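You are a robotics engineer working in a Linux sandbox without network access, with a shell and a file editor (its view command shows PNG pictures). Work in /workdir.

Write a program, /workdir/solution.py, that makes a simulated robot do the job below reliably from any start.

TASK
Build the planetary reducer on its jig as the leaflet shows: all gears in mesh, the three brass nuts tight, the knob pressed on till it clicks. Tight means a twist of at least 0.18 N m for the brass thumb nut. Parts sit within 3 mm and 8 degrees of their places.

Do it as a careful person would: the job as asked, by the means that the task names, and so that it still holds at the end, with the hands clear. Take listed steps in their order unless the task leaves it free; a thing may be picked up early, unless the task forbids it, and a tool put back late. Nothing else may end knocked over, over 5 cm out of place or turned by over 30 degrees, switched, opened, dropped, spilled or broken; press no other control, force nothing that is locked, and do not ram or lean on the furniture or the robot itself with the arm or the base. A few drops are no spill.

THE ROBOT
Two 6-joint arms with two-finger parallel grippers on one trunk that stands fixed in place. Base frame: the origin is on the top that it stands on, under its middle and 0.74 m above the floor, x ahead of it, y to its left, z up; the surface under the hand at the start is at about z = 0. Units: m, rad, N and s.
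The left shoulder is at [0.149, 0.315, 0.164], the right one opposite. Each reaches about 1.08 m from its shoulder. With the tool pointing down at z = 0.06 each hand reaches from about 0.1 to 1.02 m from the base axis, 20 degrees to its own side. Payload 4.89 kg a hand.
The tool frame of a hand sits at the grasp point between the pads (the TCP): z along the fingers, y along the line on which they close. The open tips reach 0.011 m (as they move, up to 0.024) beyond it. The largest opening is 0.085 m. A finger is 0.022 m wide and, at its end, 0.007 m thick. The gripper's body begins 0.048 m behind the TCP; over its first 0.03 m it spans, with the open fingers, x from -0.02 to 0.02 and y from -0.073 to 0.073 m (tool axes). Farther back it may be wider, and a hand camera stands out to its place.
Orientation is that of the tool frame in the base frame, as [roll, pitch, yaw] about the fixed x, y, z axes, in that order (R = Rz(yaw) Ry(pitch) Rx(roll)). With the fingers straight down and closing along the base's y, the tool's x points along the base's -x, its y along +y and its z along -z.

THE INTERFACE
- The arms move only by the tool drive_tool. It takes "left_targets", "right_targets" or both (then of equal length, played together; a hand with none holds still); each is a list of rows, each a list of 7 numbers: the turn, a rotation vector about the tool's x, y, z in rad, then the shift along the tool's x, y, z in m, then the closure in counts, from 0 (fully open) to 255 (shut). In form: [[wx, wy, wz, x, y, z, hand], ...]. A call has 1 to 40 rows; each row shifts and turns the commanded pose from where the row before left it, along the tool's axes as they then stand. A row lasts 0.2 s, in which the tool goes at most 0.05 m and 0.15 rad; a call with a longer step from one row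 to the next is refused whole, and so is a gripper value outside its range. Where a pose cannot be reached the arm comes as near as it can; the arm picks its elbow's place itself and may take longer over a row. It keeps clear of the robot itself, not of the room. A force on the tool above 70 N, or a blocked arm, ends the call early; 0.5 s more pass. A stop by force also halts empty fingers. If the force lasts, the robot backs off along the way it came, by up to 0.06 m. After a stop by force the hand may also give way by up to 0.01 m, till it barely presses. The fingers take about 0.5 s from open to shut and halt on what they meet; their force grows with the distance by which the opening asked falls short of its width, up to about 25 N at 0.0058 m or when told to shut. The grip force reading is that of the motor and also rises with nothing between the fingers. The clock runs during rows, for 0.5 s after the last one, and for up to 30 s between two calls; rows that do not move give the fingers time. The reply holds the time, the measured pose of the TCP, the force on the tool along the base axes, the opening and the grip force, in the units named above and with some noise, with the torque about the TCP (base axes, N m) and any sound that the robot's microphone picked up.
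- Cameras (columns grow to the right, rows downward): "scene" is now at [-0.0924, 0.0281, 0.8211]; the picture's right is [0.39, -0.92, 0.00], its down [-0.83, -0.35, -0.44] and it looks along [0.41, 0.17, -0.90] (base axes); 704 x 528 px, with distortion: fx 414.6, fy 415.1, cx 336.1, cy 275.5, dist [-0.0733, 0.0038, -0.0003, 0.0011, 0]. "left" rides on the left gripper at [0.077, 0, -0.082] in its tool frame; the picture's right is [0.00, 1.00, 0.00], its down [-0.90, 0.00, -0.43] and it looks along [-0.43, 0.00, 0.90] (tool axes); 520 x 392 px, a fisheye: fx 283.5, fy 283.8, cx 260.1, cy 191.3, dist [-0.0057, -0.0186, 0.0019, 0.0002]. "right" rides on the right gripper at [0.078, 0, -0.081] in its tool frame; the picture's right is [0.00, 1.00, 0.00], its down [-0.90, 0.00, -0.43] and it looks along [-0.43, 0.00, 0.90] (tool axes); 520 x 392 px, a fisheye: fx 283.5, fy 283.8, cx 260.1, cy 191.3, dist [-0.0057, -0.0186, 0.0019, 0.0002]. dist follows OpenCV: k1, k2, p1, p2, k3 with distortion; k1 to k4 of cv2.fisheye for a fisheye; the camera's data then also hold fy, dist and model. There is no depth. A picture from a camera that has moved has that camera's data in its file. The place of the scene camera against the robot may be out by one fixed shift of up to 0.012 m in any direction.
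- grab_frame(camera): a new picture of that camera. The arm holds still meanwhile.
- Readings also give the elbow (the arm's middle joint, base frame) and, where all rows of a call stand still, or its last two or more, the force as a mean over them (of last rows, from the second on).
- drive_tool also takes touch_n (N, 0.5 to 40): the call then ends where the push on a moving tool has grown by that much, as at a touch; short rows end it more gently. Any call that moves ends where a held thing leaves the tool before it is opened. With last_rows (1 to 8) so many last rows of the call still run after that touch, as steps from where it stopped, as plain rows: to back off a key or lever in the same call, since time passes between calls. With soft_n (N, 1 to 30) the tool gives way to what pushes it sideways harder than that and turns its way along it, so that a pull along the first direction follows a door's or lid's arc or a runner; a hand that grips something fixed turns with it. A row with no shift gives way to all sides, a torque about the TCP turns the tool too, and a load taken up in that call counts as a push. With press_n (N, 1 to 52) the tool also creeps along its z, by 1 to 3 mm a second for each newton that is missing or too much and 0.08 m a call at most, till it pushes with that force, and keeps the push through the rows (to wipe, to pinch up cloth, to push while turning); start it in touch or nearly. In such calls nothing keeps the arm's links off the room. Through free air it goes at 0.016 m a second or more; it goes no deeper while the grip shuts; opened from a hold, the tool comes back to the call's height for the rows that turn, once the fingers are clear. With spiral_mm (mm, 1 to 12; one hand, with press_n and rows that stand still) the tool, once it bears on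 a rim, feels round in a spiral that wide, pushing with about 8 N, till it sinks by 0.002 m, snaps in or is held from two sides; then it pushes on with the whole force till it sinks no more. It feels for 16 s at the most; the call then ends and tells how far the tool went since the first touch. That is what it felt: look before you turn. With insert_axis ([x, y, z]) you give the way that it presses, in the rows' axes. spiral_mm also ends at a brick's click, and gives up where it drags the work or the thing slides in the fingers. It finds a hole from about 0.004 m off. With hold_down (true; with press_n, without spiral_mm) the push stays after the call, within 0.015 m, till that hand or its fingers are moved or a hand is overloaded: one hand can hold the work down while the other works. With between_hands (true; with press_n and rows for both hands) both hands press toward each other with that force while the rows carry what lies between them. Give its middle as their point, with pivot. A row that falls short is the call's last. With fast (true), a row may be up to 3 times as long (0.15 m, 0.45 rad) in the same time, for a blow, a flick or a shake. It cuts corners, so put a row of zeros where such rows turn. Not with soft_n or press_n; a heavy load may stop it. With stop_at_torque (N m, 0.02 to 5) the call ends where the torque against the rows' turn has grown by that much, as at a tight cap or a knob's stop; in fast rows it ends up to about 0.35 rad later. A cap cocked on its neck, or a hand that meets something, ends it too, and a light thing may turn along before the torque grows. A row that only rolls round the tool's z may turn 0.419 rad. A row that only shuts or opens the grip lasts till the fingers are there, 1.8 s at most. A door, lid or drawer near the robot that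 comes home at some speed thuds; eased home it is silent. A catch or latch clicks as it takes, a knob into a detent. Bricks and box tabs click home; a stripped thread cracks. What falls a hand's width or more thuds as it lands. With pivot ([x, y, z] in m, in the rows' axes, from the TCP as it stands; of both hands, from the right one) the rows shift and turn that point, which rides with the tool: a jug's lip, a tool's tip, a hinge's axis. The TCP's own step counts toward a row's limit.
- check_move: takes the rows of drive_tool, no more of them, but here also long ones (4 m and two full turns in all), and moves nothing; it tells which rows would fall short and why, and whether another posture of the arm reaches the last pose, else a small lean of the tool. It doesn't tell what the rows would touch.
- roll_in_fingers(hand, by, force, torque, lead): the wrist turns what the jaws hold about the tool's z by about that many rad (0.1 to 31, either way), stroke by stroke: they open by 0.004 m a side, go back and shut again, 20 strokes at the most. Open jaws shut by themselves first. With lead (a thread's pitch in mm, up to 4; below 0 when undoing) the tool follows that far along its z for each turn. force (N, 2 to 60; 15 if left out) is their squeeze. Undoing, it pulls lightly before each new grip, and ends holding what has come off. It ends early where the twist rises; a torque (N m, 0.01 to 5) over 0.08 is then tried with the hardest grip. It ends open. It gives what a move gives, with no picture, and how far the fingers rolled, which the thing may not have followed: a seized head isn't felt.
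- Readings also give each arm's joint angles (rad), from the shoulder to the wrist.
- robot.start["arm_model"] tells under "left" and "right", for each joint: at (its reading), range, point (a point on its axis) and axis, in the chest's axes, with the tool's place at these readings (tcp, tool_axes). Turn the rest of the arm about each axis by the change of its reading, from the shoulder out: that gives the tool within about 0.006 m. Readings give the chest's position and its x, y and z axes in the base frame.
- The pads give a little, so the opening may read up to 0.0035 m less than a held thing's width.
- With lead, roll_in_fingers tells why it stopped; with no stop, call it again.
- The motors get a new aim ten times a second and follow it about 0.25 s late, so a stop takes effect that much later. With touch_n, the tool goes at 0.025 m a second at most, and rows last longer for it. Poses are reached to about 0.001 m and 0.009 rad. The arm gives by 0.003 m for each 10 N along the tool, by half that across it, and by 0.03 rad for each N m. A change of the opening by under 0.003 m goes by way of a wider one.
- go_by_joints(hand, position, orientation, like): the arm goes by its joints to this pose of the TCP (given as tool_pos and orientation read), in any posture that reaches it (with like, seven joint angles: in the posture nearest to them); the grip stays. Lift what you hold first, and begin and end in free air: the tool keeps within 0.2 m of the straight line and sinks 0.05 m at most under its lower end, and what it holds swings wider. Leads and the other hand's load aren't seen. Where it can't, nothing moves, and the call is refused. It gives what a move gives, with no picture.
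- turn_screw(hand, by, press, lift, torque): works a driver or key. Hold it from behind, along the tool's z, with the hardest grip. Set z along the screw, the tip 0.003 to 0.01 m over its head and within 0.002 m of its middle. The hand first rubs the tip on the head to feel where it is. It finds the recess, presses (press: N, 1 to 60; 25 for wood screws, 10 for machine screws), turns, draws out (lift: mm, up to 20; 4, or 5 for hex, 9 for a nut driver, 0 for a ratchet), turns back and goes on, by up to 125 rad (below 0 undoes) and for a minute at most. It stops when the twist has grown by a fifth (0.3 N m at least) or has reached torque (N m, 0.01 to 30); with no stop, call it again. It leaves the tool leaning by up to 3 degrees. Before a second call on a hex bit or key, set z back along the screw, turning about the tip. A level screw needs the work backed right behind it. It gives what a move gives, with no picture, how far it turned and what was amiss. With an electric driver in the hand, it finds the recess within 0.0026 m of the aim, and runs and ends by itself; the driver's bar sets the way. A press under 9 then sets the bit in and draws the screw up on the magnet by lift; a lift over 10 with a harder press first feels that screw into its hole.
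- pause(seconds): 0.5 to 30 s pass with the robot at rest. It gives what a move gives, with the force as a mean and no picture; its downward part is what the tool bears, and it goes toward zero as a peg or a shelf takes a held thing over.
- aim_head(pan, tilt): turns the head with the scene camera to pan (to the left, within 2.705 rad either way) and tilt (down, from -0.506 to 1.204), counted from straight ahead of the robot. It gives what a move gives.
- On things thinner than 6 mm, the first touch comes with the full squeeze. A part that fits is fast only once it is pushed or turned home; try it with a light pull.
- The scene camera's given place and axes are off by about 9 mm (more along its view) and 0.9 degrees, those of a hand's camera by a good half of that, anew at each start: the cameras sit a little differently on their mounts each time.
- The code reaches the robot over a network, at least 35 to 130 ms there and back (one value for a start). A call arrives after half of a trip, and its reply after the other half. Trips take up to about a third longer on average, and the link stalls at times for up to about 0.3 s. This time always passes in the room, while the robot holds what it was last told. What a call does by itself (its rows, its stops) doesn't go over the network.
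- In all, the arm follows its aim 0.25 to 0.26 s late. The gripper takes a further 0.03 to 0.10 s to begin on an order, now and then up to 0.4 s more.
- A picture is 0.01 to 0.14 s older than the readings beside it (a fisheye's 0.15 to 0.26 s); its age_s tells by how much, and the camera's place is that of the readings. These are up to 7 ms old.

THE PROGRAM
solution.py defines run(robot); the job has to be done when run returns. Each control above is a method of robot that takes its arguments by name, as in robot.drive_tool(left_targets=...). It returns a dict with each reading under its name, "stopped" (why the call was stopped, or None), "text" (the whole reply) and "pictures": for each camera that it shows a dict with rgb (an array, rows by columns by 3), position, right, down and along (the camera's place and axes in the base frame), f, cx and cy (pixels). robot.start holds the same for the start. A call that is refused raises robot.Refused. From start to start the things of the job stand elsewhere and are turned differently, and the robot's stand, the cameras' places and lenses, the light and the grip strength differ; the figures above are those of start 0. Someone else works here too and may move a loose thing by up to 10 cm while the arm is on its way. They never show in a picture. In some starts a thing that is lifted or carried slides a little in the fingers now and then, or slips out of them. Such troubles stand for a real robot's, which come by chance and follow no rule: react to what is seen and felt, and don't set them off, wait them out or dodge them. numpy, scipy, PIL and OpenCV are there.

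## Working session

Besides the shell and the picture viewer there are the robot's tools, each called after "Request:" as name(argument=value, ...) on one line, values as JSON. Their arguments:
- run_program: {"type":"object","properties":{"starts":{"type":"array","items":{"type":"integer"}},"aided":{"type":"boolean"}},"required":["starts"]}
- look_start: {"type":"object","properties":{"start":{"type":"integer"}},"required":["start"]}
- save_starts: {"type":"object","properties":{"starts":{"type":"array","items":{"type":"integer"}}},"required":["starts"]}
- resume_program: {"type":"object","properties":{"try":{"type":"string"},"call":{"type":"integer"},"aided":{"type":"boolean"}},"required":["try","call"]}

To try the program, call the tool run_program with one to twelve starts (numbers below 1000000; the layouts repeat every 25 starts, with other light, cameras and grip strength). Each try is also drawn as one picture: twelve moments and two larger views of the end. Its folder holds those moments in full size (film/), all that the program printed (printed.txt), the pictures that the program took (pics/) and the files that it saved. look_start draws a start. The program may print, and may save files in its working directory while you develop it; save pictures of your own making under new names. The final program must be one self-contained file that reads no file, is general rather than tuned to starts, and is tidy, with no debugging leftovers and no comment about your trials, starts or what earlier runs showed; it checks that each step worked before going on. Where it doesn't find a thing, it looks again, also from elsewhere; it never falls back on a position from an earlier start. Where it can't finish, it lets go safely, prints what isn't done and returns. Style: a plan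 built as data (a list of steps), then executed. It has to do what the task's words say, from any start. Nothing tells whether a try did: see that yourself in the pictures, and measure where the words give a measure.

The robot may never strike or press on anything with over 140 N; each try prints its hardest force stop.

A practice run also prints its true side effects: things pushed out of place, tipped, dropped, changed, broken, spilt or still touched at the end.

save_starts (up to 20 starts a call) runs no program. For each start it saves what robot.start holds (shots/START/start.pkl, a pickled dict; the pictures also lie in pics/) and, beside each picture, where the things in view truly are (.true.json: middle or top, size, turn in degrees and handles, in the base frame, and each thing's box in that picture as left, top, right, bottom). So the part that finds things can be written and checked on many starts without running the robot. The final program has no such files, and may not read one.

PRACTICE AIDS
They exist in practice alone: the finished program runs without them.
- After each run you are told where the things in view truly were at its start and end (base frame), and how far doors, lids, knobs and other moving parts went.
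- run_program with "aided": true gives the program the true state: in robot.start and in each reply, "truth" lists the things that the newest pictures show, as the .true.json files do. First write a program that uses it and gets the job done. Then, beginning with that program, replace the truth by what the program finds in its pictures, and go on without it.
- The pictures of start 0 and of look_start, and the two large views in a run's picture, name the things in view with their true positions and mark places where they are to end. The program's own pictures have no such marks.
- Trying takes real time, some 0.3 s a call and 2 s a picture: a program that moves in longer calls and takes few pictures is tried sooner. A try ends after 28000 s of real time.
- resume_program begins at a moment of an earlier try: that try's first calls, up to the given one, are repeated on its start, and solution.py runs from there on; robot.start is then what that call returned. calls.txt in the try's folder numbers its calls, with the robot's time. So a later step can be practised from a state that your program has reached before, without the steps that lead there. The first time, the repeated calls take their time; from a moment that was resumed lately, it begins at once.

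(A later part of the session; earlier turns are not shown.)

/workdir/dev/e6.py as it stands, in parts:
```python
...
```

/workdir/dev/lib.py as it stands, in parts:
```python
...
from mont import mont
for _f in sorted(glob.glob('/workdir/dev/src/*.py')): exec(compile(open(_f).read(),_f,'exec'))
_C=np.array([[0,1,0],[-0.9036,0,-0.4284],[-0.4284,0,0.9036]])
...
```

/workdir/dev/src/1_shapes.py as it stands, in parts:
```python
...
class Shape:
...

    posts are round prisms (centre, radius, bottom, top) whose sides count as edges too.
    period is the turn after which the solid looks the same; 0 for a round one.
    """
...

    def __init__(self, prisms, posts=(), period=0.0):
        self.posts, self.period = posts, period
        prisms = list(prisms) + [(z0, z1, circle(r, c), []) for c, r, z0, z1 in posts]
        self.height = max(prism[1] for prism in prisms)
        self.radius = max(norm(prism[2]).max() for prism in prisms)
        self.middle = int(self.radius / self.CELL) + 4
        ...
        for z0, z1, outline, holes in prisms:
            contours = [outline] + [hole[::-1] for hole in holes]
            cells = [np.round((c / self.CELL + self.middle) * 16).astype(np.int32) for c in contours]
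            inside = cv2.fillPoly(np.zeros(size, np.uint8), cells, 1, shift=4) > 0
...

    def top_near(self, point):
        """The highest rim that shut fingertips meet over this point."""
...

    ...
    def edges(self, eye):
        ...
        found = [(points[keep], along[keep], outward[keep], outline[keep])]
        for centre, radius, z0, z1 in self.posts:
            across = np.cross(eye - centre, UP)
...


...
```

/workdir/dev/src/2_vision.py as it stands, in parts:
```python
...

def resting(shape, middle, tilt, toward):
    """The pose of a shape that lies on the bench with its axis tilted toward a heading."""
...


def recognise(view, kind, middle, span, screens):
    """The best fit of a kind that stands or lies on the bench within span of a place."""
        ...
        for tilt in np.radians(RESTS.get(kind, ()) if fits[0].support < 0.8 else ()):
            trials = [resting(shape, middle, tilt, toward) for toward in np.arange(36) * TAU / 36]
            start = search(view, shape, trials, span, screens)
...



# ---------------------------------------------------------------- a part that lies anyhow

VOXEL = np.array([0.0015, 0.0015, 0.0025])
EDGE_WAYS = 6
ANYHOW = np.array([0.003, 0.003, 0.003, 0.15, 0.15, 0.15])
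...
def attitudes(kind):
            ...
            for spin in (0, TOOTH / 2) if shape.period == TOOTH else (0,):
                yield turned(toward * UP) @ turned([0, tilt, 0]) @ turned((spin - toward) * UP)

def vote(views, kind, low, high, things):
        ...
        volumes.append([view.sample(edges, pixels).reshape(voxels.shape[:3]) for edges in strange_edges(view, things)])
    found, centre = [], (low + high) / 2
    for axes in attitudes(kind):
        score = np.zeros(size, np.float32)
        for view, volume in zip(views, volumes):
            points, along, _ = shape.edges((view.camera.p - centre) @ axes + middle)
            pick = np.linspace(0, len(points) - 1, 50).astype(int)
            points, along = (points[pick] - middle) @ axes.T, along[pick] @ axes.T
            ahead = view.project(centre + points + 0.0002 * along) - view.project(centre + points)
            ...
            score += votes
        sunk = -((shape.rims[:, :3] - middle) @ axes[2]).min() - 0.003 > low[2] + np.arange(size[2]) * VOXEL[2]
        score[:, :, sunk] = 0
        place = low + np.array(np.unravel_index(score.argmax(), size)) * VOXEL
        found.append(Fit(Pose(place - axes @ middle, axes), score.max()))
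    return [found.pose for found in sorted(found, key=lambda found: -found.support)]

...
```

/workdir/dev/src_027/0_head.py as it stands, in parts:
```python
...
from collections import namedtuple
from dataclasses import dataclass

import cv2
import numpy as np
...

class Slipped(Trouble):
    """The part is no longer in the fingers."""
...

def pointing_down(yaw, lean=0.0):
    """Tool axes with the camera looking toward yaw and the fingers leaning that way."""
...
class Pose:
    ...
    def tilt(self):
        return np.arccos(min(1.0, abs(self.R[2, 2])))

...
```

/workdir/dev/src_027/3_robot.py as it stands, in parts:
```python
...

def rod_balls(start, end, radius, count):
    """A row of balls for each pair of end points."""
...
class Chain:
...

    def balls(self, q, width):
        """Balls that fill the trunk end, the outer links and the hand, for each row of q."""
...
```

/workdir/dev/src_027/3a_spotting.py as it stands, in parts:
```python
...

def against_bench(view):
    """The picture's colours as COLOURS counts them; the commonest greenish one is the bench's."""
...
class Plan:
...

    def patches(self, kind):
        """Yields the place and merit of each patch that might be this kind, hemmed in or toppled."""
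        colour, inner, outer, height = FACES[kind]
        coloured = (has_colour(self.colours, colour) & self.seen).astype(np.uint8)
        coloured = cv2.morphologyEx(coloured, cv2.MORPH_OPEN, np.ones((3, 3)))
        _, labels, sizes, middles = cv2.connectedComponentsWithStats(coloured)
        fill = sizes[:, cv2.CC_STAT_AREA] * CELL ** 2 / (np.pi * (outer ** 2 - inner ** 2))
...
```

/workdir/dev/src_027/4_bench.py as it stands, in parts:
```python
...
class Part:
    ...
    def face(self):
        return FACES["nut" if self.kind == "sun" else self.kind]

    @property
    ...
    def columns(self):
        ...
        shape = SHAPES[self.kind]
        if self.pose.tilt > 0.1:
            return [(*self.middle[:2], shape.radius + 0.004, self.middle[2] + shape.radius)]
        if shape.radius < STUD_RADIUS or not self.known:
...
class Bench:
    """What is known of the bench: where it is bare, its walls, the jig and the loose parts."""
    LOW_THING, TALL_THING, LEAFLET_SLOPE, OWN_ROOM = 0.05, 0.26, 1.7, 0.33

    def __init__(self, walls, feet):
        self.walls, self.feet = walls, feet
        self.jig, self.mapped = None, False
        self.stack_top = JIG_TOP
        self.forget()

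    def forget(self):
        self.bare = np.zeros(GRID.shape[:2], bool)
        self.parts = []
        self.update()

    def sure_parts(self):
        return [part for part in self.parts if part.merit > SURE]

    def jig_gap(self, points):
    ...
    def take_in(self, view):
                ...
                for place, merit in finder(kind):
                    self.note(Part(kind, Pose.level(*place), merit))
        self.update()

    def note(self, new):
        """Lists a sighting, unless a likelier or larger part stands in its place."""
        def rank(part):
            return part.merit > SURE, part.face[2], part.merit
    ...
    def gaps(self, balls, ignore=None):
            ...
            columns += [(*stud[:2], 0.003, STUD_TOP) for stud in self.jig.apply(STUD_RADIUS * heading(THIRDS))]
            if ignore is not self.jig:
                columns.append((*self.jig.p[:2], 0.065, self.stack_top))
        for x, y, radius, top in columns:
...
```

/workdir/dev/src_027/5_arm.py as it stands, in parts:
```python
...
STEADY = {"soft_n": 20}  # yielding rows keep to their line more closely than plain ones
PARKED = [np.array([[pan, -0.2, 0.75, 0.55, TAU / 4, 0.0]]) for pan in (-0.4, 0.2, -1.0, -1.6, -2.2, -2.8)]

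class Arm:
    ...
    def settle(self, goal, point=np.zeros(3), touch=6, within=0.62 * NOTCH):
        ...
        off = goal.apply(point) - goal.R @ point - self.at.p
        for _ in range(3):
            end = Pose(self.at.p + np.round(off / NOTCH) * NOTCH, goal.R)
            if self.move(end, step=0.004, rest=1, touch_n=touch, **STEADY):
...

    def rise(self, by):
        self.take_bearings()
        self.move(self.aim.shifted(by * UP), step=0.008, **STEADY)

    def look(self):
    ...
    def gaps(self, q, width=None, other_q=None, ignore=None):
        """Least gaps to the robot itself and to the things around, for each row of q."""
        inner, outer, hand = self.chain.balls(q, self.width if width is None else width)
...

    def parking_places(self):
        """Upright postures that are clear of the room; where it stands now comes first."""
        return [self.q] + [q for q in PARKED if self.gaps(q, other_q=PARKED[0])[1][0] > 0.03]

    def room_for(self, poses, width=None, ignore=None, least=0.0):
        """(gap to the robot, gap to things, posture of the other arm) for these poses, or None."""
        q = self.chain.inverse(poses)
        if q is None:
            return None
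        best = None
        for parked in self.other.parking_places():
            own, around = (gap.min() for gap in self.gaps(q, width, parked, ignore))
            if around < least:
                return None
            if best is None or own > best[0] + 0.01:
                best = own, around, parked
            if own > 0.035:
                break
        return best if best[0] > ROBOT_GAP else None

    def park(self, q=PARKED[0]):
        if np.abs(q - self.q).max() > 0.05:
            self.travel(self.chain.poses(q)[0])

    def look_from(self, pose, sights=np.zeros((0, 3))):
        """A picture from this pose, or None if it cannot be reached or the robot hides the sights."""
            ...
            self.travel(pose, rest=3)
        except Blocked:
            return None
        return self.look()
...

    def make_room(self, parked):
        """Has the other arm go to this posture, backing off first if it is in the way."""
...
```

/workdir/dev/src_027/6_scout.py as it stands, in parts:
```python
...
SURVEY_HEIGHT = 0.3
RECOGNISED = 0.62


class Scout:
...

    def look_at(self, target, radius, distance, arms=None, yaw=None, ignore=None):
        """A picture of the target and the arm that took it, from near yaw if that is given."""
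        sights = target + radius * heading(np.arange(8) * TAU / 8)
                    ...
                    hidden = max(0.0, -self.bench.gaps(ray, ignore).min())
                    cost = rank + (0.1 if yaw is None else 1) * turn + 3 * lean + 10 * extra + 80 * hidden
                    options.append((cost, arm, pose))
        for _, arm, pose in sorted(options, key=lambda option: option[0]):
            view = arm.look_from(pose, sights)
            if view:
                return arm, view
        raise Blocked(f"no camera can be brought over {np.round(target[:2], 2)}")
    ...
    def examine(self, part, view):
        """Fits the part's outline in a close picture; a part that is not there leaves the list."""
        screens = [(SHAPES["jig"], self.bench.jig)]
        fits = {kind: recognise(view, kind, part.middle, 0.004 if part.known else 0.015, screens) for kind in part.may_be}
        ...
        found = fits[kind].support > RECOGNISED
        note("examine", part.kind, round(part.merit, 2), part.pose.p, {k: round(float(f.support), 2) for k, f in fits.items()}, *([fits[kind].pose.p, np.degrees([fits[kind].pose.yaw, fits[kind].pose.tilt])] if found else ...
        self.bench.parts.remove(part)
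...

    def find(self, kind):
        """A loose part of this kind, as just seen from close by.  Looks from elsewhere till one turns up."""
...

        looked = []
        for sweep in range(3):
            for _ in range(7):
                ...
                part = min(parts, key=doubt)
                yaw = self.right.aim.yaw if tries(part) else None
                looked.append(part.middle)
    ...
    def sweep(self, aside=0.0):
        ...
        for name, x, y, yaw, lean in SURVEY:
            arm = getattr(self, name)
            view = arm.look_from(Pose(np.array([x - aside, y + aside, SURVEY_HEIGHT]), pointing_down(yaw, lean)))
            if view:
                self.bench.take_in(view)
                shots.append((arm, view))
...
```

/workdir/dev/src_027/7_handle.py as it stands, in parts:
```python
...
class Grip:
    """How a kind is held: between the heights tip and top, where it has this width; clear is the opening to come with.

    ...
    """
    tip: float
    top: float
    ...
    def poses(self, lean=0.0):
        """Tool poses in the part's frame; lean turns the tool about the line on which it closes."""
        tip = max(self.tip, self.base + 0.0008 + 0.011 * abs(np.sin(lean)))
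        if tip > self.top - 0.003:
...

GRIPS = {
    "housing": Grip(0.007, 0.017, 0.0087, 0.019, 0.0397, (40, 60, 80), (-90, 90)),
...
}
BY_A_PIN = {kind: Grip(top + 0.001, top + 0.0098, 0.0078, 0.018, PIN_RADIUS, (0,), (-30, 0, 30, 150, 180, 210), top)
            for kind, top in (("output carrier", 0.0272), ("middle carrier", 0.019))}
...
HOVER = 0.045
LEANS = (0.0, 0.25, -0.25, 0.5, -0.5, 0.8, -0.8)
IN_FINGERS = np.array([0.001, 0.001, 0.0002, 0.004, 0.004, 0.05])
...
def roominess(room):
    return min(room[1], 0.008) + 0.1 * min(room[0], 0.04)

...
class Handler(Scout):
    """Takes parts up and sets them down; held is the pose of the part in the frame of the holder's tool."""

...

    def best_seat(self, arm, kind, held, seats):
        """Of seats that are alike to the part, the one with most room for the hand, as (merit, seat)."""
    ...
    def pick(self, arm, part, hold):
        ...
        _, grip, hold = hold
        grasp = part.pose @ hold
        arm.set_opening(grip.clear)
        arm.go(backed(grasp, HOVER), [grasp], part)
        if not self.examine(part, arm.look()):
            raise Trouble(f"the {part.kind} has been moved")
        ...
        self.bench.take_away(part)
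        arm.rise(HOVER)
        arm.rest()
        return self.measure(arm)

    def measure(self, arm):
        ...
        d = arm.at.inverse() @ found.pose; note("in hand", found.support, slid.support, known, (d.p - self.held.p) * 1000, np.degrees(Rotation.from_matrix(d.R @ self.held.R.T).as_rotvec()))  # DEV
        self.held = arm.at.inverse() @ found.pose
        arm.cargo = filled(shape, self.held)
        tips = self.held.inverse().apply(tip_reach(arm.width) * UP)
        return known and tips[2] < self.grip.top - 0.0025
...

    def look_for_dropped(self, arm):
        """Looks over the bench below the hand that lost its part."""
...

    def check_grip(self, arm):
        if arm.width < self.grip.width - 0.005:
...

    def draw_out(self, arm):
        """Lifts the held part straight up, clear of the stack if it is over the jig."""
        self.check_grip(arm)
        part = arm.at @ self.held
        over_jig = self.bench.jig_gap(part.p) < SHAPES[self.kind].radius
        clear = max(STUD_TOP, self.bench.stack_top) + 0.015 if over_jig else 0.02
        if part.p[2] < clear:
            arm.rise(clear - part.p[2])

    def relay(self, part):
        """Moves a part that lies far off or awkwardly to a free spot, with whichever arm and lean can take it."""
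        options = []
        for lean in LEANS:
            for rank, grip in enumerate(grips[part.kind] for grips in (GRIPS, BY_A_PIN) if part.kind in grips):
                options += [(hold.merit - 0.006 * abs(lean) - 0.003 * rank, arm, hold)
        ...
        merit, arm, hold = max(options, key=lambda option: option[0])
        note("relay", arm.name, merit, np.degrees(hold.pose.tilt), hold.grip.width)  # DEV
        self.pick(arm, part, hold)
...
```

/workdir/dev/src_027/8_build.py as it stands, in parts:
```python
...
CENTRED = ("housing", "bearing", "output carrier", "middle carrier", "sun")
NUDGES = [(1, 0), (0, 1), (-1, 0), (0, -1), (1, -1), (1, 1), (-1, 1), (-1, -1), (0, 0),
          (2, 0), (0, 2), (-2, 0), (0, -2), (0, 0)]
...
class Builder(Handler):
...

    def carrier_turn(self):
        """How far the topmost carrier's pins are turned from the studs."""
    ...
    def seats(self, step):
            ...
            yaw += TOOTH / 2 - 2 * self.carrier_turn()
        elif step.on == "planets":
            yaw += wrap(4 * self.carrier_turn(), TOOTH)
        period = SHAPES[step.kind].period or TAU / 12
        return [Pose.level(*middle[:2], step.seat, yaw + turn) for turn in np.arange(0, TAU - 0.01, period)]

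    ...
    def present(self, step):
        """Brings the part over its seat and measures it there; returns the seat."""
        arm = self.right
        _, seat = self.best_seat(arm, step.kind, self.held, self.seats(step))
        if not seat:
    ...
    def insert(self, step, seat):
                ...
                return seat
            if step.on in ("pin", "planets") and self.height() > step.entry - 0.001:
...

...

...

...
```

View /workdir/v/a.png

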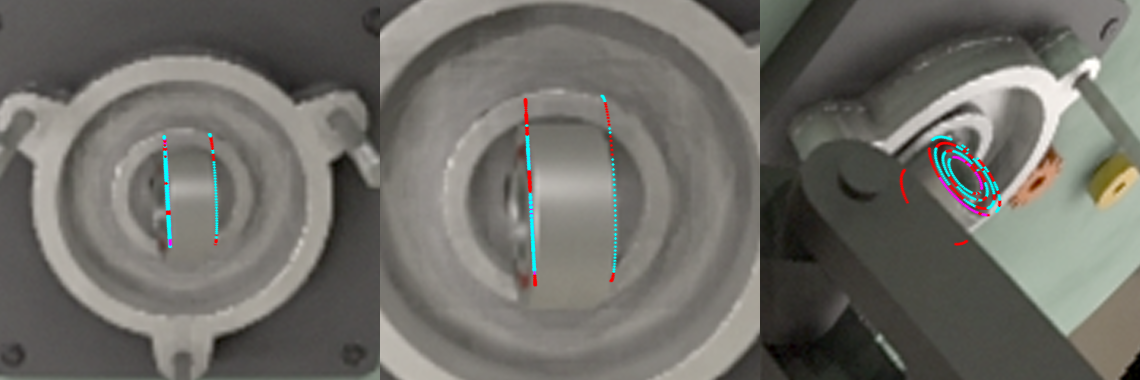

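```bash
cd /workdir; cat > /tmp/p4.py <<'E'
import sys; sys.path.insert(0,'/workdir/dev')
from ed import *
S='/workdir/dev/src/'
f=S+'0_head.py'
sub(f,'''def pointing_down(''','''def tipped(tilt, toward):
    """Upright axes, tilted toward a heading."""
    return turned(tilt * heading(toward + TAU / 4))


def pointing_down(''')
sub(f,"np.arccos(min(1.0, abs(self.R[2, 2])))","np.arccos(np.clip(self.R[2, 2], -1, 1))")

f=S+'1_shapes.py'
sub(f,'''    posts are round prisms (centre, radius, bottom, top) whose sides count as edges too.
''','''    posts are round prisms (centre, radius, bottom, top).
''')
sub(f,'''        self.posts, self.period = posts, period
        prisms = list(prisms) + [(z0, z1, circle(r, c), []) for c, r, z0, z1 in posts]
''','''        prisms = list(prisms) + [(z0, z1, circle(r, c), []) for c, r, z0, z1 in posts]
        self.period, self.drums = period, []
''')
sub(f,'''            contours = [outline] + [hole[::-1] for hole in holes]
''','''            radii = norm(outline - outline.mean(0))
            if np.ptp(radii) < 1e-6:
                self.drums.append((np.append(outline.mean(0), 0), radii[0], z0, z1))
            contours = [outline] + [hole[::-1] for hole in holes]
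''')
sub(f,"in self.posts:","in self.drums:")
sub(f,'''    def top_near(''','''    def underside(self, axes):
        """The height of its lowest point over its origin, when it lies with these axes."""
        return (self.rims[:, :3] @ axes[2]).min()

    def top_near(''')

f=S+'2_vision.py'
between(f,'def resting(','def recognise','''def resting(shape, middle, axes):
    """The pose of a shape that lies on the bench with these axes and its middle over a place."""
    return Pose(middle - axes[:, 2] * shape.height / 2, axes).at_height(-shape.underside(axes))


''')
sub(f,"resting(shape, middle, tilt, toward) for","resting(shape, middle, tipped(tilt, toward)) for")
sub(f,'''

# ---------------------------------------------------------------- a part that lies anyhow
''','''

def refit(view, kind, trials, span, freedom, screens):
    """The best fit of a kind within span of one of the trial poses."""
    try:
        return fit([view], SHAPES[kind], search(view, SHAPES[kind], trials, span, screens), freedom, screens)
    except Trouble:
        return Fit(trials[0], 0.0)


# ---------------------------------------------------------------- a part that lies anyhow
''')
sub(f,"yield turned(toward * UP) @ turned([0, tilt, 0]) @ turned((spin - toward) * UP)","yield tipped(tilt, toward) @ turned(spin * UP)")
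sub(f,'''    found, centre = [], (low + high) / 2
''','''    found, centre = [], (low + high) / 2
    middles = voxels[tuple(slice(edge, -edge) for edge in rim)]
    vacant = np.ones(size, bool)
    for other, pose in things:
        if other is shape:
            vacant &= norm(middles - pose.apply(middle)) > 0.01
''')
sub(f,'''        sunk = -((shape.rims[:, :3] - middle) @ axes[2]).min() - 0.003 > low[2] + np.arange(size[2]) * VOXEL[2]
        score[:, :, sunk] = 0
        place = low + np.array(np.unravel_index(score.argmax(), size)) * VOXEL
        found.append(Fit(Pose(place - axes @ middle, axes), score.max()))
''','''        score *= vacant & (middles[0, 0, :, 2] > middle @ axes[2] - shape.underside(axes) - 0.003)
        found.append(Fit(Pose(middles[np.unravel_index(score.argmax(), size)] - axes @ middle, axes), score.max()))
''')

f=S+'3_robot.py'
sub(f,'''    def balls(self, q, width):''','''    def admits(self, q):
        """Which rows of q keep to the posture and its limits, with the fingers pointing downward."""
        places, axes = self.forward(q)
        ahead = ((places - HAND_LENGTH * axes[:, :, 2] - self.base) * self.mirror * heading(q[:, 0])).sum(1)
        within = ((q > self.low + 0.01) & (q < self.high - 0.01)).all(1)
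        return within & (ahead > 0.06) & (q[:, 2] > 0.1) & (np.sin(q[:, 4]) > 0.3) & (axes[:, 2, 2] < -0.3)

    def swing(self, start, end):
        """Rows of joint angles from start to end, each one row of the tool's drive apart."""
        places, axes = self.forward(np.linspace(start, end, 20))
        turns = norm(Rotation.from_matrix(np.swapaxes(axes[:-1], 1, 2) @ axes[1:]).as_rotvec())
        rate = max(norm(np.diff(places, axis=0)).max() / 0.04, turns.max() / 0.135)
        return np.linspace(start, end, int(np.ceil(19 * rate)) + 2)

    def climb(self, q, height):
        """Rows from q straight up to a height, or drawing in toward the shoulder where the arm is stretched."""
        pose = self.poses(q[None])[0]
        if pose.p[2] > height - 0.005:
            return q[None]
        for share in (0, 0.04, 0.08, 0.15):
            top = pose.at_height(height).shifted(share * (self.base - pose.p) * [1, 1, 0])
            path = self.inverse(line(pose, top), margin=0.02)
            if path is not None:
                return np.vstack([q, path])
        return None

    def plain_way(self, start, end, clear_rows):
        """The legs of the lowest clear way up, across and down again, or None.

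        clear_rows tells how many rows a path gets along before it comes too near to something.
        """
        for height in (0.0, 0.09, 0.12, 0.15, 0.19, 0.25, 0.33):
            rise, fall = self.climb(start, height), self.climb(end, height)
            if rise is not None and fall is not None:
                legs = [leg for leg in (rise, self.swing(rise[-1], fall[-1]), fall[::-1]) if len(leg) > 1]
                if all(clear_rows(leg) == len(leg) - 1 for leg in legs):
                    return legs
        return None

    def winding_way(self, start, end, clear_rows):
        """The legs of a way found by growing a tree of clear swings from each end, or None."""
        def grow(tree, aim):
            corners = min(tree, key=lambda corners: norm((corners[-1] - aim) / spread))
            path = self.swing(corners[-1], aim)
            count = clear_rows(path)
            if count:
                corners = corners + [path[count]]
                tree.append(corners)
            return corners, count == len(path) - 1

        chance, spread = np.random.default_rng(0), np.array([0.5, 0.4, 0.5, 0.6, 0.4, 0.8])
        trees = [[start]], [[end]]
        for attempt in range(300):
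            order = 1 - 2 * (attempt % 2)
            near, far = trees[::order]
            out, _ = grow(near, near[chance.integers(len(near))][-1] + chance.normal(size=6) * spread * chance.random())
            back, met = grow(far, out[-1])
            if met:
                corners, legs = (out + back[-2::-1])[::order], []
                while len(corners) > 1:
                    for reach in range(len(corners) - 1, 0, -1):
                        leg = self.swing(corners[0], corners[reach])
                        if reach == 1 or clear_rows(leg) == len(leg) - 1:
                            break
                    corners, legs = corners[reach:], legs + [leg]
                return legs
        return None

    def balls(self, q, width):''')
sub(f,'''def rod_balls(''','''def headroom(balls):
    """How high the lowest of the balls is over the bench; the large ones count as lower."""
    return (balls[..., 2] - balls[..., 3] - 0.012 * (balls[..., 3] > 0.015)).min(-1)


def hand_at(tool, width):
    balls = hand_balls(width)
    return np.column_stack([tool.apply(balls[:, :3]), balls[:, 3]])


def rod_balls(''')

f=S+'3a_spotting.py'
sub(f,'''    def patches(self, kind):
        """Yields the place and merit of each patch that might be this kind, hemmed in or toppled."""
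        colour, inner, outer, height = FACES[kind]
        coloured = (has_colour(self.colours, colour) & self.seen).astype(np.uint8)
        coloured = cv2.morphologyEx(coloured, cv2.MORPH_OPEN, np.ones((3, 3)))
''','''    def patches(self, kind, cells=None):
        """Yields the place and merit of each patch of its colour, or of these cells, that might be this kind."""
        colour, inner, outer, height = face_of(kind)
        coloured = (has_colour(self.colours, colour) if cells is None else cells) & self.seen
        coloured = cv2.morphologyEx(coloured.astype(np.uint8), cv2.MORPH_OPEN, np.ones((3, 3)))
''')
sub(f,'''def against_bench(''','''def face_of(kind):
    return FACES["nut" if kind == "sun" else kind]


def against_bench(''')

f=S+'4_bench.py'
sub(f,'''return FACES["nut" if self.kind == "sun" else self.kind]
''','''return face_of(self.kind)

    @property
    def stands(self):
        """Whether it is upright on the bench itself."""
        return self.pose.tilt < 0.1 and self.pose.p[2] < 0.004
''')
sub(f,"        if self.pose.tilt > 0.1:\n","        if not self.stands:\n")
sub(f,'''    """What is known of the bench: where it is bare, its walls, the jig and the loose parts."""''',
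'''    """What is known of the bench: where it is bare, its walls, the jig and the loose parts.

    stack lists the (kind, pose) of what is built; sought is the kind that anything new on the bench is taken for.
    """''')
sub(f,'''        self.jig, self.mapped = None, False
        self.stack_top = JIG_TOP
        self.forget()
''','''        self.jig, self.mapped = None, False
        self.stack, self.sought = [], None
        self.forget()

    @property
    def stack_top(self):
        return max([JIG_TOP] + [pose.p[2] + SHAPES[kind].height for kind, pose in self.stack])

    def built(self):
        """The (shape, pose) of the jig and of the stack's upper parts."""
        return [(SHAPES["jig"], self.jig)] + [(SHAPES[kind], pose) for kind, pose in self.stack[-6:]]
''')
sub(f,'''                    self.note(Part(kind, Pose.level(*place), merit))
        self.update()
''','''                    self.note(Part(kind, Pose.level(*place), merit))
        if self.sought:
            for place, merit in plan.patches(self.sought, self.bare[plan.window] & ~plan.bare):
                self.note(Part(self.sought, Pose.level(*place), merit))
        self.update()
''')
sub(f,'''            if ignore is not self.jig:
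''','''            if isinstance(ignore, Part) and self.jig_gap(ignore.middle) < 0.03:
                near = z < self.stack_top + 0.05
                for shape, pose in self.built()[1:]:
                    gaps.append(np.ones(z.shape))
                    gaps[-1][near] = shape.gaps(pose.inverse().apply(centres[near]))
            elif ignore is not self.jig:
''')

f=S+'5_arm.py'
sub(f,'''PARKED = [''','''# The least gaps on the way (to the robot, to things, over the bench), and how steeply they open out from its ends.
ON_THE_WAY, OPENING_OUT = np.array([ROBOT_GAP - 0.002, TRAVEL_GAP, Bench.LOW_THING]), np.array([0.03, 1.0, 1.0])
Room = namedtuple("Room", "own around parked")
PARKED = [''')
between(f,'        """Least gaps to the robot itself and','    def parking_places','''        """For each row of q, the least gaps to the robot itself, to the things around and over the bench."""
        inner, outer, hand = self.chain.balls(q, self.width if width is None else width)
        if ignore is None:
            hand = np.concatenate([hand, self.chain.carried(q, self.cargo)], 1)
        moving = np.concatenate([inner[:, 5:], outer, hand], 1)
        arms = [ball_gaps(moving, self.other.balls(other_q)), ball_gaps(hand, inner),
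                ball_gaps(hand[:, 8:], outer[:, :14]), ball_gaps(outer[:, 14:], inner)]
        own = np.concatenate([np.concatenate(arms, 1) - GUARD, ball_gaps(moving, MAST)], 1)
        return np.column_stack([own.min(1), self.bench.gaps(moving[:, 3:], ignore).min(1), headroom(moving)])

    def route(self, goal, other_q=None, winding=True):
        """The legs of a clear joint path to the goal, or None."""
        def clear_rows(path):
            q = (path[:-1, None] + np.diff(path, axis=0)[:, None] * np.array([[1], [2], [3]]) / 3).reshape(-1, 6)
            aside = norm((self.chain.forward(q)[0][:, None] - places)[..., :2])
            least = np.minimum(ON_THE_WAY, (at_ends + aside[..., None] * OPENING_OUT).min(1))
            clear = (self.gaps(q, other_q=other_q) > least).all(1) & self.chain.admits(q)
            return np.logical_and.accumulate(clear)[2::3].sum()

        last = self.chain.inverse([goal], margin=0.02)
        if last is None:
            return None
        ends = np.vstack([self.q, last])
        places, at_ends = self.chain.forward(ends)[0], self.gaps(ends, other_q=other_q) - 0.002
        at_ends[1] = np.maximum(at_ends[1], [ON_THE_WAY[0], 0, 0])
        if not clear_rows(ends[[1, 1]]):
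            return None
        legs = self.chain.plain_way(*ends, clear_rows)
        if winding and not legs: note("winding")  # DEV
        return self.chain.winding_way(*ends, clear_rows) if winding and not legs else legs

    def travel(self, goal, rest=0):
        """Goes to the goal by a way that keeps clear of everything; a repeated row squares each corner."""
        legs = self.route(goal)
        if not legs:
            raise Blocked(f"the {self.name} arm has no clear way to {np.round(goal.p, 3)}")
        poses = self.chain.poses(np.vstack(legs)[1:])
        self.play(poses + poses[-1:] * rest)

''')
between(f,'    def parking_places','    def park(','''    def parking_places(self):
        """Upright postures that are clear of the room; where it stands now comes first."""
        around = self.gaps(np.vstack(PARKED))[:, 1]
        return [self.q] + [q for q, gap in zip(PARKED, around) if gap > 0.03]

    def rooms(self, poses, width=None, ignore=None, least=0.0, enough=np.inf):
        """The gaps at these poses for each posture of the other arm that leaves room, the best first."""
        q, rooms = self.chain.inverse(poses), []
        for parked in self.other.parking_places() if q is not None else []:
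            own, around, height = self.gaps(q, width, parked, ignore).min(0)
            if around < least or height < -0.002:
                break
            if own > ROBOT_GAP:
                rooms.append(Room(own, around, parked))
            if own > enough:
                break
        return sorted(rooms, key=lambda room: -round(min(room.own, 0.035) / 0.012))

    def room_for(self, poses, width=None, ignore=None, least=0.0):
        """The best Room at these poses, or None."""
        return next(iter(self.rooms(poses, width, ignore, least, enough=0.035)), None)

''')
between(f,'    def look_from(','    def make_room','''    def can_see(self, pose, sights=np.zeros((0, 3))):
        """Whether there is room for the hand at this pose and the robot then leaves the sights in view."""
        room = self.room_for([pose], least=TRAVEL_GAP)
        if not room:
            return False
        body = np.vstack([self.balls(self.chain.inverse([pose])), self.other.balls(room.parked), MAST])
        return np.sum(~in_sight(pose.apply(CAMERA_IN_TOOL), sights, body, 0.02)) <= 0.2 * len(sights)

    def look_from(self, pose):
        """A picture from this pose, or None if the arm cannot get there."""
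        try:
            self.go(pose)
        except Blocked as trouble:
            note("no look", trouble)  # DEV
            return None
        return self.look()

    def go(self, goal, then=(), ignore=None):
        """Travels to the goal, with the other arm out of the way of it and of the poses to follow."""
        rooms = self.rooms([goal, *then], ignore=ignore, least=-1)
        for room, winding in [(room, False) for room in rooms[:4]] + [(room, True) for room in rooms[:2]]:
            if self.route(goal, room.parked, winding):
                self.make_room(room.parked)
                self.travel(goal, rest=3)
                return
        raise Blocked(f"the {self.name} arm has no clear way to {np.round(goal.p, 3)}")

''')

f=S+'6_scout.py'
sub(f,"RECOGNISED = 0.62\n","RECOGNISED, LOCATED = 0.62, 0.5  # the support needed in one picture, and in each of three\n")
sub(f,'''yaw=None, ignore=None):
        """A picture of the target and the arm that took it, from near yaw if that is given."""''','''yaw=None, ignore=None, slant=0.0):
        """A picture of the target and the arm that took it, from near yaw if that is given and leaning by slant."""''')
sub(f,'''                    cost = rank + (0.1 if yaw is None else 1) * turn + 3 * lean + 10 * extra + 80 * hidden
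                    options.append((cost, arm, pose))
        for _, arm, pose in sorted(options, key=lambda option: option[0]):
            view = arm.look_from(pose, sights)
            if view:
''','''                    cost = (0.1 if yaw is None else 1) * turn + 3 * abs(lean - slant) + 10 * extra + 80 * hidden
                    options.append((rank + cost, arm, pose))
        options.sort(key=lambda option: option[0])
        for arm, pose in islice(((arm, pose) for _, arm, pose in options if arm.can_see(pose, sights)), 6):
            view = arm.look_from(pose)
            if view:
''')
sub(S+'0_head.py',"from dataclasses import dataclass\n","from dataclasses import dataclass\nfrom itertools import islice\n")
between(f,'        screens = [(SHAPES["jig"], self.bench.jig)]','        note("examine"','''        screens, span = self.bench.built(), 0.004 if part.known else 0.015
        lying = part.known and not part.stands
        if lying:
            fits = {part.kind: refit(view, part.kind, [part.pose], 0.002, TOPPLED, screens)}
        else:
            fits = {kind: recognise(view, kind, part.middle, span, screens) for kind in part.may_be}
        kind = max(fits, key=lambda kind: fits[kind].support)
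        found = fits[kind].support > (LOCATED - 0.1 if lying else RECOGNISED)
''')
sub(f,'''    def find(self, kind):''','''    def search_out(self, kind, place, span, top):
        """Looks from three sides for a part that lies anyhow, with its middle within span of a place and below top."""
        target, first = place * [1, 1, 0] + top / 3 * UP, self.right.aim.yaw + np.pi
        self.bench.parts = [part for part in self.bench.parts if norm((part.middle - place)[:2]) > 0.02]
        views = [self.look_at(target, span, 0.15 + span / 2, yaw=first + turn, ignore=self.bench.jig, slant=0.3)[1]
                 for turn in THIRDS]
        things = self.bench.built() + [(SHAPES[part.kind], part.pose) for part in self.bench.sure_parts()
                                       if norm(part.middle - place) < span + 0.05]
        corner = place * [1, 1, 0] - [span, span, 0]
        found = locate(views, kind, corner, corner + [2 * span, 2 * span, top], things)
        note("located", kind, np.round(corner + [span, span, 0], 4).tolist(), span, top, found.support, *([found.pose.p, found.pose.R[:, 2]] if found.pose else []))  # DEV
        if found.support < LOCATED:
            return None
        part = Part(kind, found.pose, known=True)
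        self.bench.confirm(part)
        return part

    def find(self, kind):''')
sub(f,"        looked = []\n","        looked, self.bench.sought = [], kind\n")
between(f,'                yaw = self.right.aim.yaw if tries','                except Blocked:\n                    continue','''                again = tries(part)
                looked.append(part.middle)
                try:
                    if again:
                        part = self.search_out(kind, part.middle, 0.012 + SHAPES[kind].radius / 2, 0.05)
                    else:
                        _, view = self.look_at(part.middle, SHAPES[kind].radius, 0.17, ignore=part)
                        if not self.examine(part, view) and part.merit > SURE:
                            self.look_round(part.middle)
                    if part in self.bench.parts and part.known and part.kind == kind:
                        return part
''')
sub(f,'''            arm = getattr(self, name)
            view = arm.look_from(Pose(np.array([x - aside, y + aside, SURVEY_HEIGHT]), pointing_down(yaw, lean)))
''','''            arm = getattr(self, name)
            pose = Pose(np.array([x - aside, y + aside, SURVEY_HEIGHT]), pointing_down(yaw, lean))
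            view = arm.can_see(pose) and arm.look_from(pose)
''')

f=S+'7_handle.py'
between(f,'    """How a kind is held','    tip: float','''    """How a kind is held: between the heights tip and top, where it has this width.

    clear is the opening to come with, base the height of what the fingertips must keep off.
    The fingers' middle is radius from the part's axis, at one of the spots round it,
    with the tool turned from there by one of the yaws (both in degrees).
    """
''')
between(f,'        tip = max(self.tip, self.base','GRIPS = {','''        tip, back = max(self.tip, self.base + 0.0008 + 0.011 * abs(np.sin(lean))), tip_reach(self.width)
        if tip > self.top - 0.003 or abs(lean) > 0.9:
            tip, back = (self.tip + self.top) / 2, back - 0.003
        return [backed(Pose(self.radius * heading(spot) + tip * UP, pointing_down(spot + yaw, lean)), back)
                for third in THIRDS for spot in np.radians(self.spots) + third for yaw in np.radians(self.yaws)]


''')
between(f,'BY_A_PIN = {','Hold = ','''# A carrier can also be moved by one of its pins, and the sun gear by its teeth.
SPARE_GRIPS = {kind: Grip(top + 0.001, top + 0.0098, 0.0078, 0.018, PIN_RADIUS, (0,), (-30, 0, 30, 150, 180, 210), top)
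               for kind, top in (("output carrier", 0.0272), ("middle carrier", 0.019))}
SPARE_GRIPS["sun"] = Grip(0.004, 0.012, 0.026, 0.036)
''')
sub(f,"LEANS = (0.0, 0.25, -0.25, 0.5, -0.5, 0.8, -0.8)","LEANS = [0.0] + [side * lean for lean in (0.25, 0.5, 0.8, 1.1, 1.4, 1.8, 2.3) for side in (1, -1)]")
sub(f,"min(room[1], 0.008) + 0.1 * min(room[0], 0.04)","min(room.around, 0.008) + 0.1 * min(room.own, 0.04)")
between(f,'    """Takes parts up and sets them down;','    def best_seat','''    """Takes parts up and sets them down.

    held is the pose of the part in the frame of the holder's tool.  astray is where a part left the
    fingers that is not yet accounted for.  failed lists the grasps tried since the last good one.
    """

    def __init__(self, robot):
        super().__init__(robot)
        self.kind = self.grip = self.held = self.holder = self.astray = None
        self.failed = []

    def holds(self, arm, part, grip, lean=0.0):
        """The holds by which the arm can take the part, the best first."""
        found = []
        for pose in grip.poses(lean):
            grasp, hand = part.pose @ pose, hand_at(pose, grip.width + 0.003)
            if abs(grasp.R[2, 1]) > 0.4 or grasp.R[2, 2] > -0.6 or headroom(hand_at(grasp, grip.width)) < 0:
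                continue
            if lean and (SHAPES[part.kind].gaps(hand[:, :3]) < hand[:, 3] - 0.0005).any():
                continue
            room = arm.room_for([backed(grasp, HOVER), backed(grasp, 0.015), grasp], grip.clear, part, -0.002)
            if room:
                turn = abs(wrap(grasp.yaw - arm.aim.yaw))
                failures = sum(norm(tried.p - grasp.p) < 0.01 and np.abs(tried.R - grasp.R).max() < 0.2
                               for tried in self.failed)
                merit = roominess(room) - 0.0005 * turn - 0.008 * abs(grasp.R[2, 1]) - 0.003 * failures
                found.append(Hold(merit, grip, pose))
        return sorted(found, key=lambda hold: -hold.merit)

''')
sub(f,'''        grasp = part.pose @ hold
        arm.set_opening(grip.clear)
''','''        grasp = part.pose @ hold
        self.failed.append(grasp)
        arm.set_opening(grip.clear)
''')
sub(f,'''        arm.rise(HOVER)
        arm.rest()
        return self.measure(arm)
''','''        self.failed, self.astray = [], None
        self.draw_out(arm)
        arm.rest()
        return self.measure(arm)
''')
sub(f,'''        self.held = arm.at.inverse() @ found.pose
        arm.cargo = filled(shape, self.held)
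''','''        if known:
            self.held = arm.at.inverse() @ found.pose
            arm.cargo = filled(shape, self.held)
''')
between(f,'    def look_for_dropped','    def check_grip','''    def laid_down(self):
        """The pose of the held part on the bench: upright, or as nearly as the hand can lean."""
        fingers = self.held.R[2]
        slant, toward = np.arccos(np.clip(-fingers[2], -1, 1)), np.arctan2(fingers[1], fingers[0])
        for most in (1.15, 0.85, 0.55, 0.25):
            pose = resting(SHAPES[self.kind], np.zeros(3), tipped(max(0.0, slant - most), toward))
            if headroom(hand_at(pose @ self.held.inverse(), self.grip.width)) > -0.001:
                break
        return pose

    def free_spots(self, arm):
        """Yields poses on the bare bench, well within the right arm's reach, at which the arm can set its part down."""
        points = np.column_stack([GRID[::8, ::8].reshape(-1, 3), np.zeros(GRID[::8, ::8, 0].size)])
        free = np.minimum(self.bench.gaps(points), ball_gaps(points, self.bench.feet) - 0.04) - SHAPES[self.kind].radius
        reach = norm(points[:, :2] - self.right.chain.base[:2])
        cost = 0.1 * norm(points[:, :3] - arm.at.p) - np.minimum(free, 0.04)
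        usable = np.flatnonzero((free > 0.008) & (reach > 0.35) & (reach < 0.8) & (points[:, 0] > 0.12))
        lying = self.laid_down()
        yaw = arm.at.yaw - (lying @ self.held.inverse()).yaw
        for point in points[sorted(usable, key=lambda index: cost[index])[:120]]:
            for turn in sorted(np.arange(-6, 6) * TAU / 12, key=abs):
                spot = Pose.level(*point[:2], 0, yaw + turn) @ lying
                poses = [(spot @ self.held.inverse()).shifted(rise * UP) for rise in (2 * HOVER, 0.003)]
                if arm.room_for(poses, self.grip.clear, self.bench.jig, least=0.006):
                    yield spot
                    break

    def set_down(self, arm):
        """Stands the held part on a free spot."""
        for spot in islice(self.free_spots(arm), 0, 20, 5):
            goal = spot @ self.held.inverse()
            try:
                arm.go(goal.shifted(HOVER * UP), [goal.shifted(0.003 * UP)], self.bench.jig)
                break
            except Blocked:
                continue
        else:
            raise Trouble(f"there is no free spot for the {self.kind}")
        self.measure(arm)
        lying = resting(SHAPES[self.kind], Part(self.kind, spot).middle, goal.R @ self.held.R)
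        goal = lying @ self.held.inverse()
        if arm.settle(goal.shifted(0.005 * UP), touch=4, within=0.0015):
            arm.move(goal.shifted(-0.008 * UP), step=0.001, touch_n=2.5, **STEADY)
        self.let_go(arm)
        arm.move(backed(arm.aim, HOVER), step=0.008, **STEADY)
        self.astray = None
        self.bench.note(Part(self.kind, Pose.level(*spot.p[:2], 0)))
        self.bench.update()

    def empty_hands(self):
        """After a trouble: sets down what the hands hold, and notes where they lost or left a part."""
        for arm in (self.left, self.right):
            if arm is self.holder:
                try:
                    self.draw_out(arm)
                    self.set_down(arm)
                except (Slipped, Stuck):
                    self.astray = (arm.at @ self.held).p
                    self.let_go(arm)
            elif arm.opening == 0:
                arm.set_opening(arm.width + 0.01)

    def retrieve(self, kind):
        """Looks for the part that went astray, and takes it off the jig if it lies there."""
        bench = self.bench
        bench.sought, bench.parts = kind, [part for part in bench.parts if bench.jig_gap(part.middle) > 0]
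        before = bench.sure_parts()
        self.look_round(self.astray)
        turned_up = [part for part in bench.sure_parts()
                     if kind in part.may_be and all(norm(part.middle - other.middle) > 0.02 for other in before)]
        note("astray", self.astray, len(turned_up))  # DEV
        found = None
        if not turned_up and bench.jig_gap(self.astray) < 0.1:
            found = self.search_out(kind, bench.jig.p, 0.06 + SHAPES[kind].radius, STUD_TOP + 0.025)
        if not turned_up and not found and bench.jig_gap(self.astray) > -0.03:
            found = self.search_out(kind, self.astray, 0.07, 0.06)
        if found and bench.jig_gap(found.middle) < SHAPES[kind].radius:
            self.relay(found)
        self.astray = None

''')
between(f,'    def draw_out','    def relay','''    def draw_out(self, arm):
        """Lifts the held part straight up; over the jig, clear of the studs and stopping if it catches."""
        self.check_grip(arm)
        shape, part = SHAPES[self.kind], arm.at @ self.held
        bottom = part.p[2] + shape.underside(part.R)
        if self.bench.jig_gap(Part(self.kind, part).middle) > shape.radius:
            if bottom < HOVER / 2:
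                arm.rise(HOVER)
            return
        rise = max(STUD_TOP, self.bench.stack_top) + 0.015 - bottom
        if rise > 0 and arm.rise(rise, touch_n=14):
            raise Stuck(f"the {self.kind} is caught on the jig")

''')
sub(f,"(GRIPS, BY_A_PIN)","(GRIPS, SPARE_GRIPS)")
sub(f,"np.degrees(hold.pose.tilt)","180 - np.degrees(hold.pose.tilt)")
sub(S+'0_head.py','''class Slipped(Trouble):''','''class Stuck(Trouble):
    """The part in the fingers does not come free."""


class Slipped(Trouble):''')
sub(S+'5_arm.py','''    def rise(self, by):
        self.take_bearings()
        self.move(self.aim.shifted(by * UP), step=0.008, **STEADY)
''','''    def rise(self, by, **options):
        self.take_bearings()
        return self.move(self.aim.shifted(by * UP), step=0.008, **STEADY, **options)
''')

f=S+'8_build.py'
between(f,'NUDGES = [','    def carrier_turn','''

def offsets(twists):
    """Small (x, y, twist) offsets from a seat, in notches and degrees, the nearest first."""
    trials = [(x, y, twist) for x in range(-2, 3) for y in range(-2, 3) for twist in twists]
    return sorted(trials, key=lambda trial: np.hypot(np.hypot(*trial[:2]), trial[2] / 12))[1:]


NUDGES, TWISTS = offsets([0])[:12], offsets([0, 4, -4, 8, -8, 12, -12, 16])[:32]


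class Builder(Handler):
    """Carries out the steps."""

''')
sub(f,"self.stack","self.bench.stack",0)
sub(f,'''            yaw += wrap(4 * self.carrier_turn(), TOOTH)
''','''            planets = [pose for _, pose in self.bench.stack[-3:]]
            middle = np.mean([middle] + [planet.p for planet in planets], axis=0)
            teeth = [2 * np.arctan2(*(planet.p - middle)[1::-1]) - planet.yaw + TOOTH / 2 - yaw for planet in planets]
            yaw += np.angle(np.exp(1j * np.array(teeth) * TAU / TOOTH).sum()) * TOOTH / TAU
''')
sub(f,'''        for _ in range(3):
            part, best_merit''','''        for _ in range(5):
            part, best_merit''')
sub(f,'''            if step.on in ("pin", "planets") and self.height() > step.entry - 0.001:
                trials = [(0, 0, twist) for twist in TWISTS]
            else:
                trials = [(x, y, 0) for x, y in NUDGES]
            seat = self.feel_for(seat, trials, min(step.push, 4))
''','''            seat = self.feel_for(seat, TWISTS if step.on in ("pin", "planets") else NUDGES, min(step.push, 4))
''')
sub(f,'''        self.fetch(step)
        self.right.clicked''','''        if step.on == "planets":
            self.review_planets(step)
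        self.fetch(step)
        self.right.clicked''')
sub(f,'''    def fallen_in(''','''    def review_planets(self, step):
        """Looks how the three planets stand now, for putting one in may have turned the others."""
        stack, view = self.bench.stack, self.look_at_seat(step)
        for index in (-3, -2, -1):
            kind, pose = stack[index]
            screens = [thing for thing in self.bench.built() if thing[1] is not pose]
            found = refit(view, kind, spins(SHAPES[kind], pose), 0.003, ON_STACK, screens)
            note("planet", found.support, (found.pose.p - pose.p) * 1000, np.degrees(wrap(found.pose.yaw - pose.yaw, TOOTH)))  # DEV
            if found.support > RECOGNISED:
                stack[index] = kind, Pose.level(*found.pose.p[:2], pose.p[2], found.pose.yaw)
        note("sun seat", (self.seats(step)[0].p - self.bench.jig.p) * 1000, np.degrees([self.seats(step)[0].yaw - self.bench.jig.yaw, wrap(4 * self.carrier_turn(), TOOTH)]))  # DEV

    def fallen_in(''')
sub(f,'''        screens = [(SHAPES["jig"], self.bench.jig)] + [(SHAPES[kind], pose) for kind, pose in self.bench.stack[-5:]]
        try:
            return fit([view], SHAPES[kind], pose, ON_STACK, screens)
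''','''        try:
            return fit([view], SHAPES[kind], pose, ON_STACK, self.bench.built())
''')
sub(f,"        self.bench.stack_top = max(self.bench.stack_top, step.seat + shape.height)\n","")
sub(f,"        arm, shape = self.right, SHAPES[step.kind]\n        arm.rise(max(0.135","        arm = self.right\n        arm.rise(max(0.135")
between(f,'    def carry_out','            except Missing','''    def take_up(self, step, may_press):
        """After a trouble: returns the seat if the part is out of the hand and in its place; else clears it away."""
        self.empty_hands()
        if self.astray is None:
            return None
        seat = may_press and self.bench.jig_gap(self.astray) < 0.03 and self.fallen_in(step)
        if not seat:
            self.retrieve(step.kind)
        return seat

    def carry_out(self, step):
        """Does one step, and after a trouble takes it up again from what is then seen."""
        presses = 0
        for attempt in range(12):
            try:
                seat = attempt and self.take_up(step, may_press=presses < 2)
                presses = presses + 1 if seat else 0
                seat = seat or self.put_in(step)
                self.astray = seat.p
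                getattr(self, step.finish)(step, seat)
                self.check(step, seat)
                self.astray = None
                return
''')
sub(f,"                troubled = True\n","")
E
python3 /tmp/p4.py && cat >> dev/lib.py <<'E'
def upgrade(B):
    if not hasattr(B.bench,'stack'): B.bench.stack=B.__dict__.pop('stack'); B.bench.sought=None; B.astray=None; B.failed=[]; B.bench.__dict__.pop('stack_top',None)
    return B
_ls=loadstate
def loadstate(path):
    o=_ls(path); upgrade(o[0]); return o
E
cat > dev/e2.py <<'E'
from lib import *
import lib
lib.note=lambda *a: print('   ',*a)
def fake(arm):
    def play(poses,**o):
        st=[a.inverse()@b for a,b in zip([arm.aim]+poses,poses)]; q=arm.chain.inverse(poses,margin=0)
        print('   play',arm.name,len(poses),'max step %.3f %.3f'%(max(norm(s.p) for s in st),max(Rotation.from_matrix(s.R).magnitude() for s in st)),'gaps',arm.gaps(q).min(0).round(3),'zmax %.2f'%max(p.p[2] for p in poses))
        arm.at=arm.aim=poses[-1]; arm.q=q[-1:]
    arm.play=play
if __name__=='__main__':
  for k,hand,kind in ((2,'right','output carrier'),(6,'left','ring'),(11,'left','ring'),(12,'left','ring')):
    B,step=at_call(f'027_start{k}'); a=getattr(B,hand); fake(B.left); fake(B.right)
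    part=min((p for p in B.bench.parts if p.kind==kind),key=lambda p:norm((p.pose.p-a.at.p)[:2]))
    B.bench.take_away(part); B.kind,B.grip,B.holder=kind,GRIPS[kind],a
    B.held=a.at.inverse()@Pose.level(*part.pose.p[:2],0.045,part.pose.yaw); a.cargo=filled(SHAPES[kind],B.held)
    t=time.time(); spot=next(B.free_spots(a)); goal=spot@B.held.inverse(); print(k,spot.p.round(3),'tilt',round(spot.tilt,2),'%.1fs'%(time.time()-t))
    try: a.go(goal.shifted(HOVER*UP),[goal.shifted(0.003*UP)],B.bench.jig)
    except Trouble as e: print(e)
    print('   %.1fs'%(time.time()-t))
  B,step=at_call('027_start8',49); fake(B.left); fake(B.right); print(8,B.right.q.round(2),B.right.chain.low.round(2),B.right.chain.high.round(2))
  B.right.look=B.left.look=lambda: 1
  t=time.time(); B.look_at(np.array([0.41,0.43,0]),0.05,0.3); print('   %.1fs'%(time.time()-t))
E
dev/py e2.py; dev/py e6.py
```

```text
2 [0.152 0.248 0.   ] tilt 0.0 0.0s
   play right 12 max step 0.020 0.000 gaps [0.016 0.04  0.04 ] zmax 0.12
   0.1s
6 [0.184 0.024 0.   ] tilt 0.0 0.0s
    winding
    winding
   play left 72 max step 0.037 0.130 gaps [0.005 0.005 0.04 ] zmax 0.30
   30.2s
11 [0.232 0.04  0.   ] tilt 0.0 0.0s
    winding
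    winding
   play left 66 max step 0.034 0.131 gaps [0.014 0.015 0.04 ] zmax 0.42
   10.0s
12 [0.12 0.2  0.  ] tilt 0.0 0.0s
   play right 29 max step 0.038 0.052 gaps [0.066 0.061 0.09 ] zmax 0.67
   play left 27 max step 0.037 0.098 gaps [0.028 0.031 0.04 ] zmax 0.16
   0.3s
8 [[0.99 1.29 0.05 1.34 1.57 1.93]] [-2.97 -1.66  0.03 -1.15 -2.97 -3.05] [2.97 1.95 2.86 4.76 2.97 3.05]
   play right 40 max step 0.039 0.014 gaps [0.067 0.046 0.09 ] zmax 0.67
   play left 19 max step 0.035 0.000 gaps [0.073 0.062 0.09 ] zmax 0.65
   0.2sTraceback (most recent call last):
  File "/workdir/dev/e6.py", line 3, in <module>
    things=[(SHAPES['jig'],J)]+[(SHAPES[k],p) for k,p in B.stack]
                                                         ^^^^^^^
AttributeError: 'Builder' object has no attribute 'stack'
```

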